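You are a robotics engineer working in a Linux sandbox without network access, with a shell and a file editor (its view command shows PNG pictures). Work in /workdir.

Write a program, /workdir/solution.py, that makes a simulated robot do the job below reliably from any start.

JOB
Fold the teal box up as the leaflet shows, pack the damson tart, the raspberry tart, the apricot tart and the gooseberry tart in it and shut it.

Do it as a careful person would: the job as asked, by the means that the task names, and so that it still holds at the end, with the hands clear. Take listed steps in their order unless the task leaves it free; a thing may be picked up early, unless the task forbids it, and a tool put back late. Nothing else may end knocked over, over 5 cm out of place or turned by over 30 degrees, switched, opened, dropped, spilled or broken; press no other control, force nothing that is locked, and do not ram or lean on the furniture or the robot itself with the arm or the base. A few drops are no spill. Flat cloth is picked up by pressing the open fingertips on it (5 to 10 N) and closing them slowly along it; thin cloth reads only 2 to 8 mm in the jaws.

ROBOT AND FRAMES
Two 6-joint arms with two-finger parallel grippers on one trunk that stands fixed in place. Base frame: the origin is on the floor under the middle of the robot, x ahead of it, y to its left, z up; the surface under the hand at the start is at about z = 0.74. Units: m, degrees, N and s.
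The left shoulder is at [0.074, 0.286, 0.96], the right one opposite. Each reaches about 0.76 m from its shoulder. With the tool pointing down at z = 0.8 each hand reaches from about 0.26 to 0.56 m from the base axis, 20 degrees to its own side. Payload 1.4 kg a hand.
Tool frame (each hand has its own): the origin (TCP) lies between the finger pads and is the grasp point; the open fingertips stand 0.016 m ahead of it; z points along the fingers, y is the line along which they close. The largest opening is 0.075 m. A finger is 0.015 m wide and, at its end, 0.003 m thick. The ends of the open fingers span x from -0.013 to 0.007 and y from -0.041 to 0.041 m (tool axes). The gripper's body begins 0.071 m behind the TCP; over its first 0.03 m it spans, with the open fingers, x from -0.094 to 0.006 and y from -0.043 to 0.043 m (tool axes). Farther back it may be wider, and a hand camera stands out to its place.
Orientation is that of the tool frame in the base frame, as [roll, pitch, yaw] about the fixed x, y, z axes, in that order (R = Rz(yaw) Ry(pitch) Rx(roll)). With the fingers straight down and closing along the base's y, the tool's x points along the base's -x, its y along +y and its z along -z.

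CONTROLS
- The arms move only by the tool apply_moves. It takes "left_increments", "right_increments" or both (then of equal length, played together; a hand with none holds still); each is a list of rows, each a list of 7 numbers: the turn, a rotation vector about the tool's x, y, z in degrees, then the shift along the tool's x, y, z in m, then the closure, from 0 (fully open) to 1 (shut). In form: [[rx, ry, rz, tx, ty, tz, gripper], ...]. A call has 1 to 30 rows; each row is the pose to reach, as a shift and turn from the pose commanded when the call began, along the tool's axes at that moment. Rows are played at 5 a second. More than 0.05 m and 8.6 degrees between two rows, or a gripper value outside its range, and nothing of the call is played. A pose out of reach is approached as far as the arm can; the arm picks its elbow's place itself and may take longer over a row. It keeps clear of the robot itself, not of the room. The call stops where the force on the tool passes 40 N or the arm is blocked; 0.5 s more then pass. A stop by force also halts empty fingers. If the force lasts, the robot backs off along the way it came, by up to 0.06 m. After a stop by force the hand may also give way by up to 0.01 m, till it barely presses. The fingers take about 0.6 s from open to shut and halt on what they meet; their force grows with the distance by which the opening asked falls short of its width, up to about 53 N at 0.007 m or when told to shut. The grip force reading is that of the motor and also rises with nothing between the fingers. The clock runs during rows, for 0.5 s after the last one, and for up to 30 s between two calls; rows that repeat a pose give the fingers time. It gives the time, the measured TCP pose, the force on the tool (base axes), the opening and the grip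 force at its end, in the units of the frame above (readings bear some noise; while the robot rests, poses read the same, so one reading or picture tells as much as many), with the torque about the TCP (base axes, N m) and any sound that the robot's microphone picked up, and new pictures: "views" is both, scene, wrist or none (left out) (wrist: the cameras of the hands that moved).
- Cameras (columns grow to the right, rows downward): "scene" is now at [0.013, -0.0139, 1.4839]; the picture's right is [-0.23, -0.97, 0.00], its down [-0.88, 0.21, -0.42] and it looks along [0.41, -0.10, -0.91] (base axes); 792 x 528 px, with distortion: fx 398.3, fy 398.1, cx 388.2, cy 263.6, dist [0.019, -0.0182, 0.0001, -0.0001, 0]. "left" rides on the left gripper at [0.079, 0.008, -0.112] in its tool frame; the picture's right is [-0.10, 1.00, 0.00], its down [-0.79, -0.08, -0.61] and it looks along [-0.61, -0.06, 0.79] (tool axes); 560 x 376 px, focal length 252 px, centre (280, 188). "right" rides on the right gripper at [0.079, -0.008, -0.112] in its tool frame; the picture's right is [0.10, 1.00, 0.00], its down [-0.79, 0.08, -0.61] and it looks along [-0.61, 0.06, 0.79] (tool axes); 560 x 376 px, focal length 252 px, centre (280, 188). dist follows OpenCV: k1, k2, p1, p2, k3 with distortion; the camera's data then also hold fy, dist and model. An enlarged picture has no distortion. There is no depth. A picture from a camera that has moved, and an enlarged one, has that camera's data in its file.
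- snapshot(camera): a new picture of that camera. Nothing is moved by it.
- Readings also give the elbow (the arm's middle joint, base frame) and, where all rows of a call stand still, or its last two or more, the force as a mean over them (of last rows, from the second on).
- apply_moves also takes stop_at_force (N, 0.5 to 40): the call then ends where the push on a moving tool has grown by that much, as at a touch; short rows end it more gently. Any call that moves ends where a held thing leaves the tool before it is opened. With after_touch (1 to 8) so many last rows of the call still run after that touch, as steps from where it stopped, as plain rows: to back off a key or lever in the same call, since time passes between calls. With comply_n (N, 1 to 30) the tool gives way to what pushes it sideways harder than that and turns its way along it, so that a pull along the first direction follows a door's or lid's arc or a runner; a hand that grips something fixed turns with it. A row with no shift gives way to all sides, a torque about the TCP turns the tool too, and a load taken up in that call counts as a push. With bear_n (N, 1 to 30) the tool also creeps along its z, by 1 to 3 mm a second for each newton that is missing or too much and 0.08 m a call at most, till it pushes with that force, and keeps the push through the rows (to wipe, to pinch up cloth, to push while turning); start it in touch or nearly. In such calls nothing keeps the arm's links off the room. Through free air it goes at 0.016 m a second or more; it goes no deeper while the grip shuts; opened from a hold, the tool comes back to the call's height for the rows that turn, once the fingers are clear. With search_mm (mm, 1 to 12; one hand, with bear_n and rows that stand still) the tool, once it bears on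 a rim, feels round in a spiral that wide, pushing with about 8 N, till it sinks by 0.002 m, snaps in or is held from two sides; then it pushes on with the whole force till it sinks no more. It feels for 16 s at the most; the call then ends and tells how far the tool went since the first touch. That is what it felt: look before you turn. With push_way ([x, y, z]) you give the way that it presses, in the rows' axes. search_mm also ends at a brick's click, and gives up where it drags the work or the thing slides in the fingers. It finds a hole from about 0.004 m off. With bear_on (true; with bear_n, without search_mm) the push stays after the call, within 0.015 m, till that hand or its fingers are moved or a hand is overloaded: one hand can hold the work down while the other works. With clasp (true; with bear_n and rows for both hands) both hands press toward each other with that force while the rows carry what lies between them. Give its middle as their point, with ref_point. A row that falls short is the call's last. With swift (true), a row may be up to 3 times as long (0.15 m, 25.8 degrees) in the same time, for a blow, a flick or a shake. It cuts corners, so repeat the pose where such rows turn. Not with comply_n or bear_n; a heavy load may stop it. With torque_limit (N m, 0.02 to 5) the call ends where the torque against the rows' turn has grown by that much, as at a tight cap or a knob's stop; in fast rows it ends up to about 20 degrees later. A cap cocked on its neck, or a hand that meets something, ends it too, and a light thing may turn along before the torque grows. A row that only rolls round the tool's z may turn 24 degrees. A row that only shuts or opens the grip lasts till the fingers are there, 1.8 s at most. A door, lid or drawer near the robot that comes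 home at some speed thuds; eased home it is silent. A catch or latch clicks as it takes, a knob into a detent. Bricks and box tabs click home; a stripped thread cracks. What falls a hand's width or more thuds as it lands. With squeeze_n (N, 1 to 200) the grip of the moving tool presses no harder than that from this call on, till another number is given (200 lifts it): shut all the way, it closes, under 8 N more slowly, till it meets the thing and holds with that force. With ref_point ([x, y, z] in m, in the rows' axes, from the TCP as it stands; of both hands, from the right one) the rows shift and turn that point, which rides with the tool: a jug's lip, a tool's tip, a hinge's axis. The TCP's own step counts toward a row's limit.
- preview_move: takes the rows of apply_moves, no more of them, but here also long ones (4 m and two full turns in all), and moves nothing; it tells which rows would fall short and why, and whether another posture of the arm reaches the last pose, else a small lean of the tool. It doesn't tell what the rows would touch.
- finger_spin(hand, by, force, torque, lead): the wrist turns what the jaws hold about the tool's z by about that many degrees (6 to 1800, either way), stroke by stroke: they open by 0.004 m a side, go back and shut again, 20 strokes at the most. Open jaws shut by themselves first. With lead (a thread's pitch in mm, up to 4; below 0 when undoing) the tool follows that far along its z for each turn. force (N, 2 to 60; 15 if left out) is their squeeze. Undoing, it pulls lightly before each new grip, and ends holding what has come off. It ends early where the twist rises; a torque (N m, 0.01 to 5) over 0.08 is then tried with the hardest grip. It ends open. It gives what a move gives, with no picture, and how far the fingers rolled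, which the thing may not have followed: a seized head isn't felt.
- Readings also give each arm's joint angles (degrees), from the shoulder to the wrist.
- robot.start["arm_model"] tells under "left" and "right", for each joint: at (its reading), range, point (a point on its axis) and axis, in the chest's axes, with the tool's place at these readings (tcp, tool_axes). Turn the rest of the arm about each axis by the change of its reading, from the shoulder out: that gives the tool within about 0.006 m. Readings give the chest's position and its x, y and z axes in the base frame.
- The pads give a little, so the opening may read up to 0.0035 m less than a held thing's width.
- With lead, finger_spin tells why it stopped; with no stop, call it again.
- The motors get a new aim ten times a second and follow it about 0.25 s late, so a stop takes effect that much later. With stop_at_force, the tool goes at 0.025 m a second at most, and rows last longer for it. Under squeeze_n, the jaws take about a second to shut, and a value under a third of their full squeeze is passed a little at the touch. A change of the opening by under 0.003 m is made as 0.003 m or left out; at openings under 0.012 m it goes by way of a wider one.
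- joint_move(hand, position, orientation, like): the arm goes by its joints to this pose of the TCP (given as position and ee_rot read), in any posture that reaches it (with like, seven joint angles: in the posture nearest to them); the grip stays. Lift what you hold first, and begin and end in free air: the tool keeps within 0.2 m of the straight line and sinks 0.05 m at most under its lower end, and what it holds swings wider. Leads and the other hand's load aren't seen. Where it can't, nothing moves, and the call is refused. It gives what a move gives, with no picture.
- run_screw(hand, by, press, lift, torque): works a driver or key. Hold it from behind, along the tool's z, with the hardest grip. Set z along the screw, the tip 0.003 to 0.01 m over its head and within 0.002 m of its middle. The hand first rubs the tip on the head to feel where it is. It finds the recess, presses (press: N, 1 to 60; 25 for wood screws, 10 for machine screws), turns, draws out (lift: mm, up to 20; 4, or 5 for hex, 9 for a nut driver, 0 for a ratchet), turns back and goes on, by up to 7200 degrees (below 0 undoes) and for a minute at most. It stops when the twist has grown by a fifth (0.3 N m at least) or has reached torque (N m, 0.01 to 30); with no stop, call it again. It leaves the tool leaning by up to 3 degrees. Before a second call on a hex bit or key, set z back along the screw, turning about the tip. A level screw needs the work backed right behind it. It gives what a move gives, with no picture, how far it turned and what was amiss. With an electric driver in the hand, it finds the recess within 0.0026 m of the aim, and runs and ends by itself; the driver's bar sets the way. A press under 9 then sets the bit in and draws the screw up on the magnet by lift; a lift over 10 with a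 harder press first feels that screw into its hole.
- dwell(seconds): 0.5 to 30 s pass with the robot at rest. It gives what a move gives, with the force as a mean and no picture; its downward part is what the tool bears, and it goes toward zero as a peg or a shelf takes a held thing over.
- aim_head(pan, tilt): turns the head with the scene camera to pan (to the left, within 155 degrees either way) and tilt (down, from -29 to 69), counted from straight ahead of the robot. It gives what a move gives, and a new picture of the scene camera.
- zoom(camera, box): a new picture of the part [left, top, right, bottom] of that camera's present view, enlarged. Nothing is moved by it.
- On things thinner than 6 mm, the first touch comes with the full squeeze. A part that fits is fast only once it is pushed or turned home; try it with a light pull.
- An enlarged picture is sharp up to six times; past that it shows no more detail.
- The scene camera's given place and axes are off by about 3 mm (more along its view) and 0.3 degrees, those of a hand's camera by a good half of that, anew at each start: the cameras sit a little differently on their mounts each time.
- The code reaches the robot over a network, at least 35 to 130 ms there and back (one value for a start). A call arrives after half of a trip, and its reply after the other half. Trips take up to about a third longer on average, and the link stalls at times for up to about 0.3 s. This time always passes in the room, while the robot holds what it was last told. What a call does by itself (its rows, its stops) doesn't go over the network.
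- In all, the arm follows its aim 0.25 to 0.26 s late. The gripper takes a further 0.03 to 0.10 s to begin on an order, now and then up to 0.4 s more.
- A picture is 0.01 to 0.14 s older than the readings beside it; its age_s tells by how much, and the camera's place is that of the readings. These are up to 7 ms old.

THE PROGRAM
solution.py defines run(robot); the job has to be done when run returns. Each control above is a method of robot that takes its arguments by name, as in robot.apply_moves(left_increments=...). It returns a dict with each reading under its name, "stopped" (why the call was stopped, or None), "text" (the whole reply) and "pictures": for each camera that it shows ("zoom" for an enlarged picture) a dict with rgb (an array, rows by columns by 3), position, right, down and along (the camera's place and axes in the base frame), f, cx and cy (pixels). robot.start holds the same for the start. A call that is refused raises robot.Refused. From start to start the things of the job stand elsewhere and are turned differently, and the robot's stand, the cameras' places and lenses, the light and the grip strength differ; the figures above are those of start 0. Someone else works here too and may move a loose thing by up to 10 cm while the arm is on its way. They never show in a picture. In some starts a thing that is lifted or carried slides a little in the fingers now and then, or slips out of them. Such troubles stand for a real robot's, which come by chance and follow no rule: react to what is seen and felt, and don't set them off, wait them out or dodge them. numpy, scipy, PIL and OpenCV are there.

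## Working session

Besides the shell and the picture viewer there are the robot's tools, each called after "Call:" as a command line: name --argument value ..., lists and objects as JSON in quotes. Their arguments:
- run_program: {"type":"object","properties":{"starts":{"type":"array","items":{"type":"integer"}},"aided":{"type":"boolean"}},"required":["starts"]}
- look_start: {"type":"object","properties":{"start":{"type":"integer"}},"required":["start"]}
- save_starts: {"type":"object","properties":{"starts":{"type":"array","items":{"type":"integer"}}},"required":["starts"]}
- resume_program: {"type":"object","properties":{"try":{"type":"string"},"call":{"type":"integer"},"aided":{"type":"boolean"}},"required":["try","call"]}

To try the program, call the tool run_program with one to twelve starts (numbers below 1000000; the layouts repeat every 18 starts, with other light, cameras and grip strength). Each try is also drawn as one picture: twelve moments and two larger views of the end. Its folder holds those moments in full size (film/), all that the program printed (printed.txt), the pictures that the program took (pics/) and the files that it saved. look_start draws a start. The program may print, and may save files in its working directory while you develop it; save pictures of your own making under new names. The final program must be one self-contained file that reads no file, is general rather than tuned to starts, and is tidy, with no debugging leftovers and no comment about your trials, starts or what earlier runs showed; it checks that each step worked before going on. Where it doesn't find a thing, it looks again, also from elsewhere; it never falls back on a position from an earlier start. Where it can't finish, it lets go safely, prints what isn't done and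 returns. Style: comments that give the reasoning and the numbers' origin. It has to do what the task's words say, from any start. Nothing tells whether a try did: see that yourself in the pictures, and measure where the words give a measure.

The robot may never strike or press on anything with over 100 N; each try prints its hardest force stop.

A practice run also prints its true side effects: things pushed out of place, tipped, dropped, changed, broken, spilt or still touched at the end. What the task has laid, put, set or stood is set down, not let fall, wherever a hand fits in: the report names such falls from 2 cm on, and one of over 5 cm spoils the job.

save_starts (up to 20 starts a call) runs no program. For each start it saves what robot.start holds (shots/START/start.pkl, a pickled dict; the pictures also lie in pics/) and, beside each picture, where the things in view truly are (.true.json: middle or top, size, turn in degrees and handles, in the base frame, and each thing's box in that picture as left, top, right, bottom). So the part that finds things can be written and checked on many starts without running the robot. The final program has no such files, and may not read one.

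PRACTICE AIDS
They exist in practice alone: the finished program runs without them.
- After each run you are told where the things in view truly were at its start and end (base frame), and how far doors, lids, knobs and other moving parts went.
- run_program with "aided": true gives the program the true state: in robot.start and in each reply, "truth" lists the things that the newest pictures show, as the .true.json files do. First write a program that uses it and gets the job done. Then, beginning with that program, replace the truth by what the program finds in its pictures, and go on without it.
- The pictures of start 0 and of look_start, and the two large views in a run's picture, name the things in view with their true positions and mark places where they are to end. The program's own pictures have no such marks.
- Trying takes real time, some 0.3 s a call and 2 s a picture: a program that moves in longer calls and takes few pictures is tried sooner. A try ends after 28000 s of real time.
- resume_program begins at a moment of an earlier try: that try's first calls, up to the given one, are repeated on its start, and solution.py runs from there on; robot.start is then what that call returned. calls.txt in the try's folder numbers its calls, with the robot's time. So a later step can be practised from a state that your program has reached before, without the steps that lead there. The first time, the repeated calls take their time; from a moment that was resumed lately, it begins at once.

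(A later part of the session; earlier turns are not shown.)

```bash
cd /workdir && cat sight.py
```

```text
# ---------------------------------------------------------------- pictures

def given_frame(picture):
    R = Rotation.from_matrix(np.stack([picture["right"], picture["down"], picture["along"]], 1)).as_matrix()
    return Frame(np.asarray(picture["position"]) * 1000, R)


class View:
    """An enlarged picture, which has no distortion, and the true place of its camera."""

    def __init__(self, picture, frame):
        self.frame, self.f, self.centre = frame, picture["f"], vec(picture["cx"], picture["cy"]) - 0.5
        self.rgb = cv2.GaussianBlur(picture["rgb"].astype(np.float32), (0, 0), 0.7)
        red, green, blue = self.rgb.transpose(2, 0, 1)
        # The card's faces have 2 to 2.5 times as much green as red, and about as much blue as green.
        # Its cut edges and the wood are more red than green, and the robot is grey.
        self.greener = green - red
        self.teal = np.clip(((green - red) / (green + red + 8) - 0.08) / 0.16, 0, 1)
        self.teal[(blue > 1.25 * green) | (blue < 0.6 * green)] = 0

    def project(self, points):
        local = self.frame.local(points)
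        return local[..., :2] / np.maximum(local[..., 2:], 1) * self.f + self.centre

    def at(self, image, points):
        """An image's values where a grid of points is seen; nan outside the picture."""
        pixels = self.project(points).astype(np.float32)
        return cv2.remap(image, pixels, None, cv2.INTER_LINEAR, borderValue=(np.nan,) * 4)

    def steps(self, image, points, normals, reach, fits):
        """How far along each normal, within reach, the image falls most steeply, and whether it does at all.

        fits(inner, outer) tells where the points to both sides of a step look as they should.
        """
        pixel = self.frame.local(points)[:, 2:] / self.f
        count = int(np.clip(np.median(reach / pixel), 1.5, 60) * 2)
        shifts = np.arange(-count - 5, count + 6) / 2 * pixel
        grid = points[:, None] + shifts[..., None] * normals[:, None]
        profile = np.nan_to_num(self.at(image, grid))
        fall = (profile[:, :-2] - profile[:, 2:])[:, 3:-3]
        before, peak, after = fall[:, :-2], fall[:, 1:-1], fall[:, 2:]
        good = fits(grid[:, :-10], grid[:, 10:]) & (peak >= before) & (peak >= after) & (peak > 2)
        rows, best = np.arange(len(points)), np.where(good, -np.abs(shifts[:, 5:-5]), -1e6).argmax(1)
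        before, peak, after = before[rows, best], peak[rows, best], after[rows, best]
        fine = np.clip((before - after) / (before - 2 * peak + after - 1e-6) / 4, -0.25, 0.25)
        return shifts[rows, best + 5] + fine * pixel[:, 0], good[rows, best], pixel[:, 0]


def across_sight(eye, points, tangents):
    normals = np.cross(points - eye, tangents)
    return normals / np.linalg.norm(normals, axis=1, keepdims=True)


def robust_step(slopes, offsets, noise, spread, drift):
    """The change that best explains the offsets, with no heed of outliers, and how sure of it one can be.

    The unknowns were expected within spread of a value from which they have come by drift already.
    """
    change = np.zeros(len(spread))
    for _ in range(6):
        weights = 1 / (noise ** 2 + (offsets - slopes @ change) ** 2)
        certainty = slopes.T @ (slopes * weights[:, None]) + np.diag(spread ** -2.0)
        change = np.linalg.solve(certainty, slopes.T @ (weights * offsets) - drift / spread ** 2)
    return change, certainty


# ---------------------------------------------------------------- the box in a picture

def make_chart():
    """The flat blank at four cells to the mm, each with its panel's number."""
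    chart = np.zeros((2200, 1120), np.uint8)
    for number, panel in enumerate(PANELS.values(), 1):
        cv2.fillPoly(chart, [np.int32((np.array(panel[3]) + (140, 200)) * 4)], number)
    return chart


def make_rims():
    """For each panel, points on the outlines of both its faces, and the outline's direction there."""
    rims = {}
    for name, (_, _, _, outline) in PANELS.items():
        corners, rows = np.array(outline, float), []
        for a, b in zip(corners, np.roll(corners, -1, 0)):
            count = int(np.linalg.norm(b - a) / 5)
            rows += [(*a + (b - a) * (i + 1) / (count + 1), z, *unit(b - a), 0)
                     for i in range(count) for z in (CARD / 2, -CARD / 2)]
        rims[name] = np.hsplit(np.array(rows), 2)
    return rims


CHART, RIMS = make_chart(), make_rims()


def shows_teal(eye, frames, points):
    """Whether the first thing in each line of sight is a face of the card, not a cut edge or the room."""
    nearest, teal = np.full(len(points), np.inf), np.zeros(len(points), bool)
    for number, frame in enumerate(frames.values(), 1):
        origin = frame.local(eye)
        rays = frame.local(points) - origin
        depths = (np.sign(origin[2]) * vec(1, 0, -1)[:, None] * CARD / 2 - origin[2]) / (rays[:, 2] + 1e-9)
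        columns, rows = (np.clip((origin[i] + depths * rays[:, i] + (140, 200)[i]) * 4, 0, CHART.shape[1 - i] - 1)
                         for i in (0, 1))
        cells = CHART[rows.astype(int), columns.astype(int)]
        met = cells == number
        depth = np.where(met, depths, np.inf).min(0)
        first = depth < nearest
        nearest[first], teal[first] = depth[first], cells[0, first] > 0
    return teal


def teal_borders(eye, box, angles, names=PANELS):
    """Where teal should end in a picture: points, normals away from the teal, and the panels that they are on."""
    frames = {name: box * frame for name, frame in panel_frames(angles).items()}
    points = np.vstack([frames[name](RIMS[name][0]) for name in names])
    normals = across_sight(eye, points, np.vstack([RIMS[name][1] @ frames[name].R.T for name in names]))
    owners = np.concatenate([[name] * len(RIMS[name][0]) for name in names])
    probes = points + vec(-1.6, -0.5, 0.5, 1.6)[:, None, None] * normals
    teal = shows_teal(eye, frames, probes.reshape(-1, 3)).reshape(4, -1)
    border = (teal[0] == teal[1]) & (teal[1] != teal[2]) & (teal[2] == teal[3])
    return points[border], (normals * np.where(teal[0], 1, -1)[:, None])[border], owners[border]


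def border_score(view, box, angles, names=PANELS):
    """For each border that some panels should show: one if it is there, zero if not."""
    points, normals, _ = teal_borders(view.frame.p, box, angles, names)
    if not len(points):
        return np.zeros(0)
    teal = view.at(view.teal, points[:, None] + vec(-1.5, 1.5)[:, None] * normals[:, None])
    return np.maximum(teal[:, 0] - teal[:, 1], 0)[np.isfinite(teal).all(1)]


def fit_box(view, box, angles, reaches, spread, loose=(), names=PANELS):
    """Bring the borders of some panels onto those in the picture, looking ever less far for them.

    The box may shift and turn by spread (six values), and the loose panels may turn. Gives the
    box, the angles and the certainty of the six values.
    """
    angles, spread = dict(angles), np.append(spread, [3.0] * len(loose))
    drift, certainty = np.zeros(len(spread)), np.diag(spread ** -2.0)
    for reach in reaches:
        points, normals, owners = teal_borders(view.frame.p, box, angles, names)
        seen = np.isfinite(view.at(view.teal, points[:, None])[:, 0])
        if seen.sum() < 20:
            break
        offsets, found, pixel = view.steps(
            view.greener, points[seen], normals[seen], reach,
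            lambda inner, outer: (view.at(view.teal, inner) > 0.7) & (view.at(view.teal, outer) < 0.5))
        offsets += 0.4 * pixel  # the blur lets the brighter ground eat into the teal
        points, normals, owners = (values[seen][found] for values in (points, normals, owners))
        slopes, frames = [normals, np.radians(np.cross(points - box.p, normals))], panel_frames(angles)
        for name in loose:
            crease = box * frames[name] * crease_frame(name)
            moved = np.isin(owners, family(name))
            slopes.append(np.radians(np.cross(points - crease.p, normals) @ crease.R[:, 1:2]) * moved[:, None])
        change, certainty = robust_step(np.hstack(slopes), offsets[found], np.hypot(pixel[found] / 2, reach / 4), spread, drift)
        box, drift = Frame(box.p + change[:3], turn(change[3:6]) @ box.R), drift + change
        angles.update({name: angles[name] + by for name, by in zip(loose, change[6:])})
    return box, angles, certainty[:6, :6]


def blobs(mask, least):
    """The outlines, as (column, row), of a mask's patches that have so many cells at least."""
    outlines = cv2.findContours(np.uint8(mask), cv2.RETR_EXTERNAL, cv2.CHAIN_APPROX_NONE)[0]
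    return [outline[:, 0] for outline in outlines if cv2.contourArea(outline) >= least]


def grown(mask, cells):
    return cv2.dilate(np.uint8(mask), cv2.getStructuringElement(cv2.MORPH_ELLIPSE, (2 * cells + 1,) * 2)) > 0


class TableMap:
    """A picture of the head's, laid out on the table in cells of 4 mm."""

    CELL, CORNER = 4.0, vec(60, -760)

    def __init__(self, view):
        self.eye = view.frame.p
        rows, columns = np.mgrid[:220, :440]
        self.points = np.dstack([rows * self.CELL + self.CORNER[0], columns * self.CELL + self.CORNER[1], 0 * rows + TABLE])
        self.teal = np.nan_to_num(view.at(view.teal, self.points))
        self.colour = np.log(np.nan_to_num(view.at(view.rgb, self.points)) + 4)

    def cells(self, points):
        """The (column, row) at which the camera sees points."""
        flat = self.eye + (points - self.eye) * (self.eye[2] - TABLE) / (self.eye[2] - points[:, 2:])
        return ((flat[:, :2] - self.CORNER) / self.CELL)[:, ::-1]

    def cover(self, box, angles):
        cover = np.zeros(self.teal.shape, np.uint8)
        for name, frame in panel_frames(angles).items():
            corners = (box * frame)([(x, y, 0) for x, y in PANELS[name][3]])
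            cv2.fillPoly(cover, [np.int32(self.cells(corners) * 16)], 1, shift=4)
        return cover

    def teal_patch(self):
        """The cells of the largest patch of teal; the cut edges don't part it."""
        patches = blobs(grown(self.teal > 0.5, 2), 600)
        return cv2.fillPoly(np.zeros(self.teal.shape, np.uint8), sorted(patches, key=cv2.contourArea)[-1:], 1) > 0

    def find_box(self, angles, near=None):
        """The place and turn at which the box would cover the most teal and the least else: near a place, or anywhere."""
        image, offset, found = np.pad(self.teal - 0.4, 60), card_points(angles).mean(0) * (1, 1, 0), []
        patch = self.points[self.teal_patch()]
        if not len(patch):
            return None
        middle = near(offset) if near else patch.mean(0)
        for yaw in near.yaw + np.arange(-42, 43, 3) if near else range(-180, 180, 4):
            box = level(*middle, yaw) * Frame(-offset)
            cover = self.cover(box, angles)
            left, top, width, height = cv2.boundingRect(cover)
            window = image[top + 25:top + height + 95, left + 25:left + width + 95]
            scores = cv2.matchTemplate(window, np.float32(cover[top:top + height, left:left + width]), cv2.TM_CCORR)
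            _, score, _, (column, row) = cv2.minMaxLoc(scores)
            found.append((score, box + vec(row - 35, column - 35, 0) * self.CELL))
        return max(found, key=lambda entry: entry[0])[1]

    def astray(self, box, angles, signs):
        """How much teal, in square mm, there is beside the box and the signs. An arm may hide teal, but it adds none."""
        known = self.cover(box, angles)
        for outline in signs:
            cv2.fillPoly(known, [np.int32(self.cells(outline))], 1)
        return ((self.teal > 0.8) & grown(self.cover(box, angles), 30) & ~grown(known, 1)).sum() * self.CELL ** 2

    def survey(self, box, angles):
        """How far ahead the table begins, and the outlines of the dark boards and of the white signs on it."""
        cover, x = self.cover(box, angles) > 0, self.points[..., 0]
        red, green, blue = self.colour.transpose(2, 0, 1)
        beside = grown(cover, 12) & ~grown(cover, 4)
        # Light and colour cast are told by the wood beside the box. The wall beyond arm's reach is much like it.
        warmth, light = (red - blue) / np.median((red - blue)[beside]), green - np.median(green[beside])
        wood = (warmth > 0.5) & (warmth < 1.7) & (light > -0.55) & (x < 740)
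        labels = cv2.connectedComponents(np.uint8(~grown(~(wood | grown(cover, 2)), 2)))[1]
        top = self.points[labels == np.bincount(labels[cover]).argmax()]
        near, far = np.percentile(top, 0.2, 0) - 8, np.percentile(top, 99.8, 0) + 8
        free = (self.points[..., 1] > near[1] + 12) & (self.points[..., 1] < far[1] - 12) & ~grown(cover, 3)
        # The robot is grey, and with its arms parked it shows only at the table's near edge.
        dark = free & (x > near[0] + 12) & (light < -0.7) & (warmth > 1)
        white = free & (x > 400) & (x < 860) & (warmth < 0.42) & (light > -0.1)
        boards, signs = ([self.points[tuple(cv2.convexHull(outline)[:, 0].T[::-1])] for outline in blobs(mask, 600)]
                         for mask in (dark, white))
        return near[0], boards, signs


LEVEL_ONLY = vec(30, 30, 0.01, 0.001, 0.001, 10)


def sight_box(view, box, angles, guesses):
    """(score, box, angles) from a box that is roughly placed, and guesses at the angles of some panels."""
    unsure = {member for guess in guesses for name in guess for member in family(name)}
    box = fit_box(view, box, angles, (10, 6, 4, 2), LEVEL_ONLY, names=[name for name in PANELS if name not in unsure])[0]
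    if guesses:
        angles = {**angles, **max(guesses, key=lambda guess: (border_score(view, box, {**angles, **guess}, unsure) - 0.4).sum())}
    # A bent crease goes on creeping for a while, and the panels push one another.
    loose = [name for name in PANELS if name not in ("base", "top", "inner") and (name in unsure or angles[name] > 5)]
    box, angles, _ = fit_box(view, box, angles, (3, 2, 1.5), LEVEL_ONLY, loose)
    scores = border_score(view, box, angles)
    return scores.sum() / max(len(scores), 50), box, angles


# Each filling's colour as log(red / green), log(green / blue) and log(red), and the pastry's.
FILLINGS = {"damson": (0.85, 0.05, 3.95), "raspberry": (1.7, 0.2, 5.1), "apricot": (0.63, 1.25, 5.4),
            "gooseberry": (-0.05, 1.3, 4.85)}
PASTRY = (0.25, 0.55, 5.25)


def find_tart(view, name, middle, reach, cell):
    """Where a tart stands within reach of a place at that height, and how well it fits, up to one.

    From above it is a ring of pastry round the filling, which lies 15 mm up and has a pastry star on it.
    """
    count, half = int((reach + 27) / cell), int(27 / cell)
    offsets = np.mgrid[-count:count + 1, -count:count + 1, :1].transpose(1, 2, 3, 0)[:, :, 0] * cell
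    red, green, blue = np.log(np.nan_to_num(view.at(view.rgb, middle + 15 * EZ + offsets)) + 12).transpose(2, 0, 1)
    colours, radius = np.dstack([red - green, green - blue, red]), np.hypot(*np.mgrid[-half:half + 1, -half:half + 1]) * cell

    def share(colour, spread, where):
        like = np.exp(-(((colours - colour) / spread) ** 2).sum(2) / 2)
        return np.maximum(cv2.filter2D(np.float32(like), -1, np.float32(where / where.sum())), 0)

    scores = np.cbrt(share(FILLINGS[name], (0.33, 0.36, 0.5), (radius > 8) & (radius < 21))
                     * share(PASTRY, (0.2, 0.35, 0.5), (radius > 21) & (radius < 26))
                     * np.minimum(2 * share(PASTRY, (0.3, 0.4, 0.6), radius < 6), 1))
    best = np.unravel_index(scores.argmax(), scores.shape)
    return middle + offsets[best], scores[best]


STAND = 197.0  # the robot's stand hides the table up to here from the head


class Head:
    """The scene camera. It stays as it is aimed, so that its one error can be taken out of all pictures."""

    def __init__(self, rig):
        self.rig, self.error, self.gaze, self.picture = rig, Frame(), None, None

    def aim(self, gaze):
        if gaze != self.gaze:
            self.rig.take(self.rig.robot.aim_head(pan=gaze[0], tilt=gaze[1]))
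            self.gaze, self.picture = gaze, self.rig.reply["pictures"]["scene"]

    def view(self, points=None, margin=15):
        """A new picture of some points and so many mm round them, or of all there is."""
        size = vec(*self.picture["rgb"].shape[1::-1])
        low, span = vec(0, 0), size
        if points is not None:
            local = (given_frame(self.picture) * self.error).local(points)
            pixels = local[:, :2] / local[:, 2:] * self.picture["f"] + (self.picture["cx"], self.picture["cy"])
            border = 2 * margin * self.picture["f"] / local[:, 2].min()
            span = size * np.clip(((np.ptp(pixels, axis=0) + border) / size).max(), 1 / 6, 1)
            low = np.clip((pixels.min(0) + pixels.max(0) - span) / 2, 0, size - span)
        picture = self.rig.zoom("scene", low, low + span)
        view = View(picture, given_frame(picture) * self.error)
        hidden = view.project([(x, y, TABLE) for x, y in ((0, -600), (STAND, -600), (STAND, 600), (0, 600))])
        cv2.fillPoly(view.teal, [np.int32(hidden)], np.nan)
        return view

    def level(self, box):
        """Take out the camera's error, from the flat blank: it lies level on the table. Gives its true place."""
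        view = self.view(box(card_points({})))
        seen = fit_box(view, box, {}, (6, 3, 2, 2), vec(30, 30, 5, 0.4, 0.4, 10))[0]
        sight = seen.p - view.frame.p
        box = level(*(seen.p + sight * (TABLE - seen.p[2]) / sight[2]), seen.yaw)
        self.error = self.error * view.frame.inverse() * box * seen.inverse() * view.frame
        return box


# ---------------------------------------------------------------- the hands' cameras

def make_finger_edges():
    """Points on the edges that the open fingers show the camera, and directions with the finger to their left."""
    rows = []
    for a, b, count in (((6, 2.1, 12.5), (6, 6.63, -13.11), 14), ((6, 8.2, -16.8), (6, 21.99, -50), 16),
                        ((-32.1, 0, -20), (-8.66, 0, 14), 16), ((6, 0.64, 16), (6, 0.8, 16), 3)):
        for side in (1, -1):
            start, end = ((vec(*corner) + EY * FULL_OPENING / 2) * (1, side, 1) for corner in (a, b))
            rows += [(*point, *unit(start - end) * side) for point in np.linspace(start, end, count)]
    return np.hsplit(np.array(rows), 2)


FINGER_EDGES = make_finger_edges()


def camera_mount(pictures, given):
    """A hand camera's place in the tool's frame, from where it sees the open fingers.

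    They are dark and stay in place, so in the mean of some pictures they stand out against whatever was behind.
    """
    view = View({**pictures[0], "rgb": np.mean([picture["rgb"] for picture in pictures], 0)}, given)
    dark, (points, tangents), drift = -view.rgb.mean(2), FINGER_EDGES, np.zeros(3)
    for reach in (6, 4, 2, 1, 1):
        normals = across_sight(view.frame.p, points, tangents)
        offsets, found, pixel = view.steps(dark, points, normals, reach,
                                           lambda inner, outer: view.at(dark, inner) > view.at(dark, outer) + 20)
        change = robust_step(-normals[found], offsets[found], np.hypot(pixel[found] / 2, reach / 6), np.full(3, 3.0), drift)[0]
        view.frame, drift = view.frame + change, drift + change
    return view.frame


def hand_shadow(view, mount, opening):
    """The pixels of a hand camera's picture that the hand itself may fill."""
    height, width = view.teal.shape
    rows, columns = np.mgrid[2:height:4, 2:width:4]
    rays = np.dstack([(np.dstack([columns, rows]) - view.centre) / view.f, np.ones(rows.shape)]).reshape(-1, 3)
    gap = np.min([hand_gap(mount(rays * depth), opening) for depth in range(60, 165, 4)], 0)
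    return cv2.resize(np.float32(gap.reshape(rows.shape)), (width, height)) < 3.5


def sight_blank(view, box):
    """The flat blank in a hand camera's picture, though the camera may be turned by some degrees more than supposed."""
    points, normals, _ = teal_borders(view.frame.p, box, {})
    probes = (points[::3] + vec(-15, -5, 5, 15)[:, None, None] * normals[::3]) - view.frame.p
    turns = [view.frame.R @ turn(angles) @ view.frame.R.T for angles in np.mgrid[-9:10:1.5, -9:10:1.5, -6:7:3].reshape(3, -1).T]
    scores = [np.nansum((view.at(view.teal, probes @ R.T + view.frame.p) - 0.5) * vec(1, 1, -1, -1)[:, None]) for R in turns]
    R = turns[int(np.argmax(scores))]
    return fit_box(view, Frame(view.frame.p + R @ (box.p - view.frame.p), R @ box.R), {}, (12, 8, 5, 3, 2, 2), vec(30, 30, 15, 4, 4, 4))[::2]


VIEW_NOISE = vec(0.5, 0.5, 0.4, 0.12, 0.12, 0.12)


def difference(a, b):
    """The shift and the turn that take pose b to pose a."""
    return np.append(a.p - b.p, rotvec(a.R @ b.R.T))


def fit_arm(arm, shots, box):
    """Set an arm's errors and its camera's mount from shots (angles read, picture) of the blank.

    Gives the number of shots that agree with them.
    """
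    q, picture = shots[0]
    arm.mount = camera_mount([picture for _, picture in shots], forward(arm.side, q)[0].inverse() * given_frame(picture))
    views = [View(picture, None) for _, picture in shots]
    hidden = hand_shadow(views[0], arm.mount, FULL_OPENING)
    for _ in range(2):
        sightings = []
        for (q, _), view in zip(shots, views):
            view.frame, view.teal[hidden] = arm.true(q) * arm.mount, np.nan
            seen, certainty = sight_blank(view, box)
            # The joints' friction puts each pose off a little, which counts the more the farther the blank is.
            lever = np.eye(6)
            lever[:3, 3:] = np.radians(np.cross(np.eye(3), seen.p - arm.true(q).p)).T
            doubt = 4 * np.linalg.inv(certainty) + lever @ np.diag(VIEW_NOISE ** 2) @ lever.T
            sightings.append((q, arm.true(q).inverse() * seen, np.linalg.inv(np.linalg.cholesky(doubt))))

        def misfits(error):
            arm.correct(error)
            return np.array([weight @ difference(arm.true(q) * seen, box) for q, seen, weight in sightings])

        for loss in ("soft_l1", "cauchy"):
            arm.correct(least_squares(lambda error: np.append(misfits(error), (error - USUAL_ERROR) / ERROR_SPREAD),
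                                      arm.error, loss=loss, f_scale=2).x)
    return int((np.abs(misfits(arm.error)).max(1) < 4.5).sum())
```

```bash
cd /workdir && cat paths.py
```

```text
# ---------------------------------------------------------------- paths of the hands, in the box's frame

FRONT_PANELS = ("front", "top", "inner", "fearL", "fearR")
AMPLE = 8.0  # so much room, in mm or in degrees of a joint, is as good as more


class Plan:
    """A path that an arm can follow, in legs of some ways each."""

    def __init__(self, merit, arm, legs):
        self.merit, self.arm, self.legs = merit, arm, legs


class Paths:
    """The paths by which a hand could do one thing, each as (cost, legs), and the panels that it has to touch."""

    def __init__(self, hands, paths, angles, touched):
        self.hands, self.card, self.paths = hands, card_points(angles, touched), []
        for cost, legs in paths:
            ways = sum(legs, [])
            # The hand keeps the same room to the box wherever that lies.
            room = min(hand_gap(way.tool.local(way.box(self.card)), way.opening).min() for way in ways)
            if room > 0:
                tools = Frame([way.tool.p for way in ways], np.array([way.tool.R for way in ways]))
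                self.paths.append((cost + max(5 - room, 0) / 2, tools, legs))

    def best(self, rig, box, things, least, other=None):
        """The plan that best keeps off the joints' stops and all else, if one has the least room."""
        best, cheapest = None, min((path[0] for path in self.paths), default=0)
        hopes = [(min(arm.margin(Way(box * tools)).min(), AMPLE), cost - cheapest, arm, legs)
                 for arm in (rig.left, rig.right) if arm.name in self.hands for cost, tools, legs in self.paths]
        for room, cost, arm, legs in sorted(hopes, key=lambda hope: hope[1] - hope[0]):
            needed = max(least, best.merit + cost + 0.01) if best else least
            for way in sum(legs, []):
                if room >= needed:
                    way = way.on(box)
                    room = min(room, arm.margin(way), rig.clearance(arm, way.tool, way.opening, things, other),
                               cdist(arm.bulk_at(way.tool)[1], way.box(self.card)).min() - FOREARM_RADIUS)
            if room >= needed:
                best = Plan(room - cost, arm, [[way.on(box) for way in leg] for leg in legs])
        return best


def hold(point, heading, flip, pitch=0.0):
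    """A grip on the faces of the card, in the flat blank's axes: where the fingers end and which way they point.

    With pitch the hand leans toward its camera's side, in the card's plane.
    """
    z = vec(cos(heading), sin(heading), 0)
    return placed((*point, 0), axes(z, flip * cross(EZ, z)) @ turn(-pitch * EY), TIP)


def leaning(lean, pitch, flip=1):
    """The fingers close along the box's y; the hand leans to the front by lean, and to its camera's side by pitch."""
    return turn(lean * EX) @ axes(-EZ, -flip * EX) @ turn(-pitch * EY)


def backed_off(way, distance):
    return Way(way.tool + -distance * way.tool.R[:, 2], way.opening, box=way.box)


def places_on(name):
    """Where along its crease a panel may be taken, each with its cost."""
    middle, span = {"side": (0, 60), "wing": (228, 30), "flap": (0, 40)}[name[:4]]
    return (0, middle), (1, middle - span), (1, middle + span)


PINCH = dict(inset=13, end=43, depth=3.3, press=28, push=6, squeeze=17)
def pinching(name, angles):
    """Raise a panel that lies on the table, far enough for a finger to get under it.

    One finger presses on the card inside the crease, the other squeezes the panel's edge, and the hand
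    rolls about the first. The forces stay within the hand, so neither the light blank nor the soft arm
    has to take them. The edge creeps off the fingertip within seconds, so it is one quick stroke.
    """
    inset, end, length, parent = PINCH['inset'], PINCH['end'], reach_of(name), PANELS[name][0]
    first = -atan2(PINCH['depth'], inset + length)  # rolled back at first, so that the outer finger reaches the table
    press, push = PINCH['press'], PINCH['push']  # at a friction of 0.6 the inner finger then bears the squeeze

    def chord(angle):
        """From the inner fingertip to the lower corner of the edge: how far out and how far up."""
        return inset + length * cos(angle) + CARD / 2 * sin(angle), length * sin(angle) - CARD / 2 * (1 + cos(angle))

    out, up = chord(max(angles[name], 0))
    on_pad = max(up * cos(first) - out * sin(first), 0)
    stroke = []
    for out, up in map(chord, np.linspace(max(angles[name], 0), end, 9)):
        width = np.sqrt(out ** 2 + up ** 2 - on_pad ** 2)
        stroke.append((atan2(up, out) - atan2(on_pad, width), width))
    (_, width), (last, narrow) = stroke[0], stroke[-1]
    wide = min(width + 12, FULL_OPENING)

    def path(along, finger):
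        crease = panel_frame(parent, angles) * crease_frame(name, along)

        def way(roll, width, opening, press=0.0, push=0.0, lift=0.0):
            at = fingertip(finger, width)
            R = turn(roll * EY) @ axes(-EZ, finger * EY)
            return Way(crease * placed((inset, 0, CARD / 2 + lift), R, at), opening, crease.R @ vec(push, 0, -press), at)

        spread = first * width / wide, wide, wide
        return ([way(*spread, lift=12)], [way(*spread, lift=-1), way(*spread, press)],
                [way(first, width, width - 2, press, push)], [way(roll, w, w, press, push) for roll, w in stroke[1:]],
                [way(last, narrow + 14, narrow + 14, 8)],
                [way(last, narrow + 14, narrow + 14, lift=-1), way(last / 2, narrow + 14, narrow + 14, lift=45)])

    return Paths(("left",), [(cost, path(along, finger)) for cost, along in places_on(name) for finger in (1, -1)],
                 angles, family(name) + [parent])


def edge_grips(name, angles):
    """Grips (cost, hold, angle) over a panel's outer edge. The panel comes to that angle as the fingers close."""
    start, length, grips = angles[name], reach_of(name), []
    aloft = PANELS[name][0] == "lid"
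    choice = (0, 10, 20) if name == "flap" else (25, 40, 55, 62, 70, 80) if aloft else (55, 62, 70, 80)
    for angle in sorted({max(start, angle) for angle in choice}):
        if angle - start > 56:  # with a friction of 0.6 the fingers would squeeze the panel out
            continue
        depth = 20 if aloft else min(25, (length * sin(start) - 3) / sin(angle))
        for cost, along in places_on(name):
            crease = crease_frame(name, along)
            grips += [(cost + (angle - start) / 12 + abs(pitch) / 12,
                       hold(crease((depth - length, 0, 0))[:2], crease.yaw, flip, pitch), angle)
                      for flip in (1, -1) for pitch in ((-35, -20, 0, 20, 35) if aloft else (0, 25))]
    return grips


def ear_grips(name, angles):
    """Grips on an ear from above. The fingers widen to one side, and have to stay clear of the side wall."""
    across, along, grips = (1 if name[-1] == "R" else -1), (1 if name[0] == "b" else -1), []
    for flip in (1, -1):
        outward = hold((0, 0), 90 + 90 * across, flip).R[1, 0] * along < 0
        point = (across * (SIDE_EDGE - 24), along * (EAR_CREASE + (28 if outward else 42)))
        grips += [((not outward) + pitch / 8, hold(point, 90 + 90 * across, flip, pitch), angles[name])
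                  for pitch in ((0, 15) if outward else (0,))]
    return grips


def handling(name, angles, grip, angle, out, back):
    """Take a panel by its faces, bring it through two legs of (its angle, the box's pose, press) and let it go."""
    def panel(angle):
        return panel_frame(name, {**angles, name: angle})

    def way(angle, box=Frame(), press=0.0):
        return Way(box * panel(angle) * grip, 0, -press * EZ, box=box)

    # The panel lies aslant between the open fingers, its edge on the outer pad.
    crease = crease_frame(name)
    edge = crease((-reach_of(name), crease.local(grip(TIP))[1], 0))
    depth = min(np.linalg.norm(edge - grip(TIP)), 30)
    opening = depth * abs(np.tan(np.radians(angle - angles[name]))) + 24
    shift = panel(angles[name])(edge) - panel(angle)(edge) + panel(angle).R[:, 2] * (opening / 2 - 12)
    around, last = Way(way(angle).tool + shift, opening), way(*back[-1])
    return ([backed_off(around, depth + 15)], [around, Way(around.tool, opening - 16)], [way(*point) for point in out],
            [way(*point) for point in back], [backed_off(Way(last.tool, 42, box=last.box), depth + 15)])


def bending(name, angles, press=5.0):
    """Turn a panel about its crease, while the table keeps the rest from turning.

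    It springs back by four tenths, so it goes as far as its neighbours allow. A lid that stands up is laid on
    the table meanwhile, by rocking the box.
    """
    end = {"side": 134, "fear": 150, "bear": 150, "wing": 148, "flap": 148}[name[:4]]
    rest = max(angles[name], KEPT * end)
    rock = angles["back"] + angles["lid"] if PANELS[name][0] == "lid" else 0

    def path(grip, angle):
        upright, first = max(angle, 80), 0 if rock else press / 2
        out = [(angle, Frame(), first), (upright, Frame(), first)]
        out += [(upright, rocked(t * rock), t * press / 3) for t in (0.25, 0.5, 0.75, 1) if rock]
        out += [(a, rocked(rock), press) for a in np.linspace(upright, end, 7)[1:]]
        back = [(a, rocked(rock)) for a in np.linspace(end, rest, 5)[1:]] + [(rest, rocked(t * rock)) for t in (0.67, 0.33, 0) if rock]
        return handling(name, angles, grip, angle, out, back)

    grips = ear_grips(name, angles) if "ear" in name else edge_grips(name, angles)
    return Paths(("left",), [(cost, path(grip, angle)) for cost, grip, angle in grips], angles, family(name))


def by_the_front(angles, hands, height, out, back):
    """Grip the double wall from above, down to a height, and bring the box through two legs of (pose, press)."""
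    def path(grip):
        def leg(points):
            return [Way(box * grip, 0, -press * EZ, box=box) for box, press in points]

        last = back[-1][0]
        return [Way(grip + 45 * EZ, 36)], [Way(grip, 36)], leg(out), leg(back), [Way(last * grip + 45 * EZ, 36, box=last)]

    return Paths(hands, [(abs(along) / 20 + abs(pitch) / 12, path(placed((along, 3.3 - END_CREASE, height), leaning(0, pitch, flip), TIP)))
                         for along in (-30, 0, 30) for flip in (1, -1) for pitch in (-30, -15, 0, 15, 30, 45)], angles, FRONT_PANELS)


def carrying(angles, poses):
    """Slide the box through some poses: by its double wall, or else by the side that stands higher."""
    if angles["front"] > 80:
        return by_the_front(angles, ("left", "right"), TART_HEIGHT + 11, [(box, 0) for box in poses], [(poses[-1], 0)])
    name = "sideR" if angles["sideR"] > angles["sideL"] + 20 else "sideL"

    def path(grip, angle):
        press = (angle - angles[name]) / 20  # against the crease's spring
        return handling(name, angles, grip, angle, [(angle, box, press) for box in poses], [(angle, poses[-1], press)])

    return Paths(("left",), [(cost, path(grip, angle)) for cost, grip, angle in edge_grips(name, angles)], angles, family(name))


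def dragging(angles, poses):
    """Slide the flat blank under the shut fingertips, which hold on it better than it does on the table."""
    def path(x, heading, pitch):
        corner = vec(5 * np.sign(pitch), 0, 16)

        def way(box, lift, press=0.0):
            return Way(box * placed((x, 30, CARD + lift), turn(heading * EZ) @ leaning(0, pitch), corner), 0, -press * EZ, corner, box)

        return [way(poses[0], 25)], [way(box, 0, 8) for box in poses], [way(poses[-1], 25)]

    return Paths(("left", "right"), [(pitch / 12 - x / 40, path(x, heading, pitch)) for x in (0, -55)
                                     for heading in (-45, 0, 45) for pitch in (0, 15, 30)], angles, PANELS.keys() - {"flap"})


def tipping(angles):
    """Stand the tray on the back wall and set it down again: the table does the bending, and the lid comes up."""
    rocks = np.linspace(0, 82, 13)
    return by_the_front(angles, ("left",), 17, [(rocked(a), 1 + a / 12) for a in rocks],
                        [(rocked(a), max(a - 35, 0) / 6) for a in rocks[-2::-1]])


def holding(angles):
    """Grip a side near its back end, and tip the blank about its far end so that a finger fits under the near one."""
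    tipped = rocked(6.5, FLAP_EDGE)

    def path(name, flip, pitch):
        crease = crease_frame(name, 60)
        grip = hold(crease((25 - WALL, 0, 0))[:2], crease.yaw, flip * crease.R[0, 0], flip * pitch)
        at, upright = panel_frame(name, angles) * grip, panel_frame(name, {name: 90}) * grip
        return [Way(at + 45 * EZ, 30)], [Way(at, 30)], [Way(tipped * upright, 0, box=tipped)], [Way(upright, 0, -5 * EZ)]

    # The hand leans to the back, out of the other one's way.
    return Paths(("left",), [(cost + (name == "sideR"), path(name, flip, pitch)) for name in ("sideL", "sideR")
                             for cost, flip, pitch in ((0, 1, 35), (0, -1, 20), (1, 1, 20), (1, -1, 5))], angles, ["sideL", "sideR"])


def rolling(angles):
    """Lift the front wall against the ears, wipe the inner wall over them, and squeeze it to the front wall.

    The front wall has to stand upright before the inner wall meets the ears, or it drags them along.
    """
    def path(x, pitch):
        def way(y, z, lean, opening, push=0.0, press=0.0):
            at = fingertip(1, opening)
            return Way(placed((x, y, z), leaning(lean, pitch), at), opening, (0, push, -press), at)

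        return ([way(-205, 48, 40, 0)], [way(-200, 18, 40, 0), way(-164, 16, 40, 0)], [way(*point) for point in (
            (-164, 50, 40, 0, 0, -1), (-148, 70, 40, 0, 1, -1), (-120, 76, 40, 0, 2), (-90, 80, 35, 45, 3),
            (-70, 79, 35, 45, 4, 2), (-55, 69, 35, 45, 4, 4), (-46, 50, 17, 45, 3, 5), (-44, 33, 0, 45, 2, 5),
            (-50, 19, 0, 38, 1, 3), (-60, 8, 0, 28, 0, 1), (-74, 8, 0, 14))], [way(-61, 68, 0, 40)])

    return Paths(("right",), [(pitch / 10 - x / 15, path(x, pitch)) for x in (0, -20) for pitch in (0, 15, 25, 35, 42)],
                 angles, FRONT_PANELS + ("base",))


def pressing(angles, force):
    """The shut fingertips bear on the top of the double wall, with the hand leaning out of the other one's way."""
    def path(lean, pitch):
        corner = vec(5 * np.sign(pitch), 0, 16)

        def way(z, press=0.0):
            return Way(placed((0, 4 - END_CREASE, z), leaning(lean, pitch), corner), 0, -press * EZ, corner)

        return [way(80)], [way(56), way(51, force)]

    return Paths(("right",), [((25 - lean) / 5 + pitch / 12, path(lean, pitch)) for lean in (15, 25) for pitch in (0, 15, 30)],
                 angles, FRONT_PANELS)


def guarding(angles):
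    """The fingers straddle the double wall: they keep the box from sliding, and the lid's flap slides down the inner one."""
    def path(lean, pitch):
        def way(y, z, press=0.0):
            return Way(placed((0, y, z), leaning(lean, pitch), fingertip(-1, 17)), 17, -press * EZ, fingertip(-1, 17))

        return [way(-100, 70)], [way(-92, 42), way(-89, 37, 3)]

    return Paths(("right",), [((lean - 30) / 5 + pitch / 12, path(lean, pitch)) for lean in (30, 35) for pitch in (0, 15, 30)],
                 angles, FRONT_PANELS)


def closing(angles):
    """A finger pushes the lid over from behind. The back wall's crease is the softer, so that wall comes up first."""
    first = angles["back"], angles["lid"]

    def path(flip, pitch):
        def way(back, lid, along, lean, up=0.0, off=0.0, press=0.0):
            at = vec(5 * np.sign(pitch) * (not up), -flip * (2.2 + up / 6), 16 - up)
            lid = panel_frame("lid", {"back": max(back, first[0]), "lid": max(lid, first[1])})
            return Way(placed(lid((0, LID_CREASE + along, -CARD / 2 - off)), leaning(-lean, pitch, flip), at), 0, -press * EZ, at)

        return ([way(*first, 195, 50, 20, 10)],
                [way(*first, 166, 50, 20), way(55, 3, 164, 50, 20), way(75, 6, 164, 45, 20), way(88, 8, 140, 38), way(90, 18, 130, 25),
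                 way(90, 32, 118, 12), way(90, 45, 106, 5), way(90, 55, 98, 0), way(90, 65, 90, 0), way(90, 73, 85, 0),
                 way(90, 78, 85, 0), way(90, 82, 85, 0, press=3)],
                [way(90, 89, 100, 0, press=3), way(90, 89, 120, 0, press=10)], [way(90, 89, 120, 0, off=4), way(90, 89, 120, 0, off=50)])

    return Paths(("left",), [(abs(pitch) / 12, path(flip, pitch)) for flip in (1, -1) for pitch in (0, 15, 30, -15)],
                 angles, family("back"))


def tart_grip(place, heading, pitch):
    """The pads are on the tart's middle, and the fingers' lowest corner is 4 mm over its underside."""
    return placed(place + (4 + 7 * cos(pitch) + 6 * sin(pitch)) * EZ, turn(heading * EZ) @ leaning(0, pitch), (0, 0, 9))


class Packing:
    """The paths by which some tarts, given by their places, could be carried into the box one after the other."""

    NARROW = TART_WIDTH + 10  # the opening between the walls and the other tarts

    def __init__(self, tarts, packed, angles):
        self.tarts, self.card = tarts, np.vstack([card_points(angles)] + [TART_SKIN + place for place in packed])
        self.spots = [spot for spot in SPOTS if all(np.linalg.norm(spot - place) > TART_WIDTH + 2 for place in packed)]

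    def best(self, rig, box, things, least, other=None):
        """The plan for the first tart, if all have one. The spots that are hardest to reach are filled first."""
        card, spots, plans = box(self.card), [tuple(box(spot)) for spot in self.spots], []

        def around(place):
            return np.vstack([card, things[(things[:, 2] > place[2] + 2) & (np.hypot(*(things - place)[:, :2].T) > 30)]])

        @functools.cache
        def grip(arm, pitch, place):
            """The best (room, heading, opening) at a place."""
            points, found = around(place), []
            opening = self.NARROW if np.abs(box.local(place)).max() < END_CREASE else FULL_OPENING
            for heading in sorted(range(-120, 121, 15), key=abs):
                tools, room = [tart_grip(place + rise * EZ, heading - 15 * arm.side, pitch) for rise in (0, 20, 45, 65)], AMPLE
                for tool in tools[::-1]:
                    if room >= least:
                        room = min(room, arm.margin(Way(tool)))
                        room = min(room, rig.clearance(arm, tool, opening, points) + 2) if room >= least else room
                if room >= least:
                    found.append((room - abs(heading) / 60, heading - 15 * arm.side, opening))
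                if found and max(found)[0] > AMPLE - abs(heading) / 60 - 1:
                    break
            return max(found, default=None)

        def carry(arm, pitch, start, spot):
            (_, first, opening), (_, last, _) = grip(arm, pitch, tuple(start)), grip(arm, pitch, spot)

            def way(place, t, opening=0.0):
                return Way(tart_grip(place, first + t * (last - first), pitch), opening)

            # No higher than the other tarts and the walls ask for, so that a slip would be a short fall.
            ways = []
            for t in np.linspace(0, 1, 13):
                place = start + t * (spot - start)
                near = np.abs(box.local(place)[:2]).max() < 175
                ways.append(way(vec(*place[:2], TABLE + (WALL + 13 if near else BOARD + TART_HEIGHT + 10)), t))
            points = around(start)
            if all(arm.margin(way) > least / 2 and rig.clearance(arm, way.tool, TART_WIDTH, points) > least for way in ways):
                return ([way(start + 45 * EZ, 0, opening)], [way(start, 0, opening)], ways, [way(spot - EZ / 2, 1)],
                        [way(spot + 65 * EZ, 1, self.NARROW)])

        for start in self.tarts:
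            options = []
            for arm, pitch in itertools.product((rig.right, rig.left), (0, 12, 24, 36, 44)):
                pick = grip(arm, pitch, tuple(start))
                for spot in spots if pick else ():
                    if put := grip(arm, pitch, spot):
                        merit = min(pick[0], put[0]) - pitch / 8
                        options.append((merit + np.linalg.norm(spot - arm.foot((60, 300 * arm.side, TABLE))) / 8, merit, arm, pitch, spot))
            for _, merit, arm, pitch, spot in sorted(options, key=lambda option: -option[0]):
                if legs := carry(arm, pitch, start, spot):
                    plans.append(Plan(merit, arm, legs))
                    spots.remove(spot)
                    break
            else:
                return None
        return Plan(min(plan.merit for plan in plans), plans[0].arm, plans[0].legs)
```

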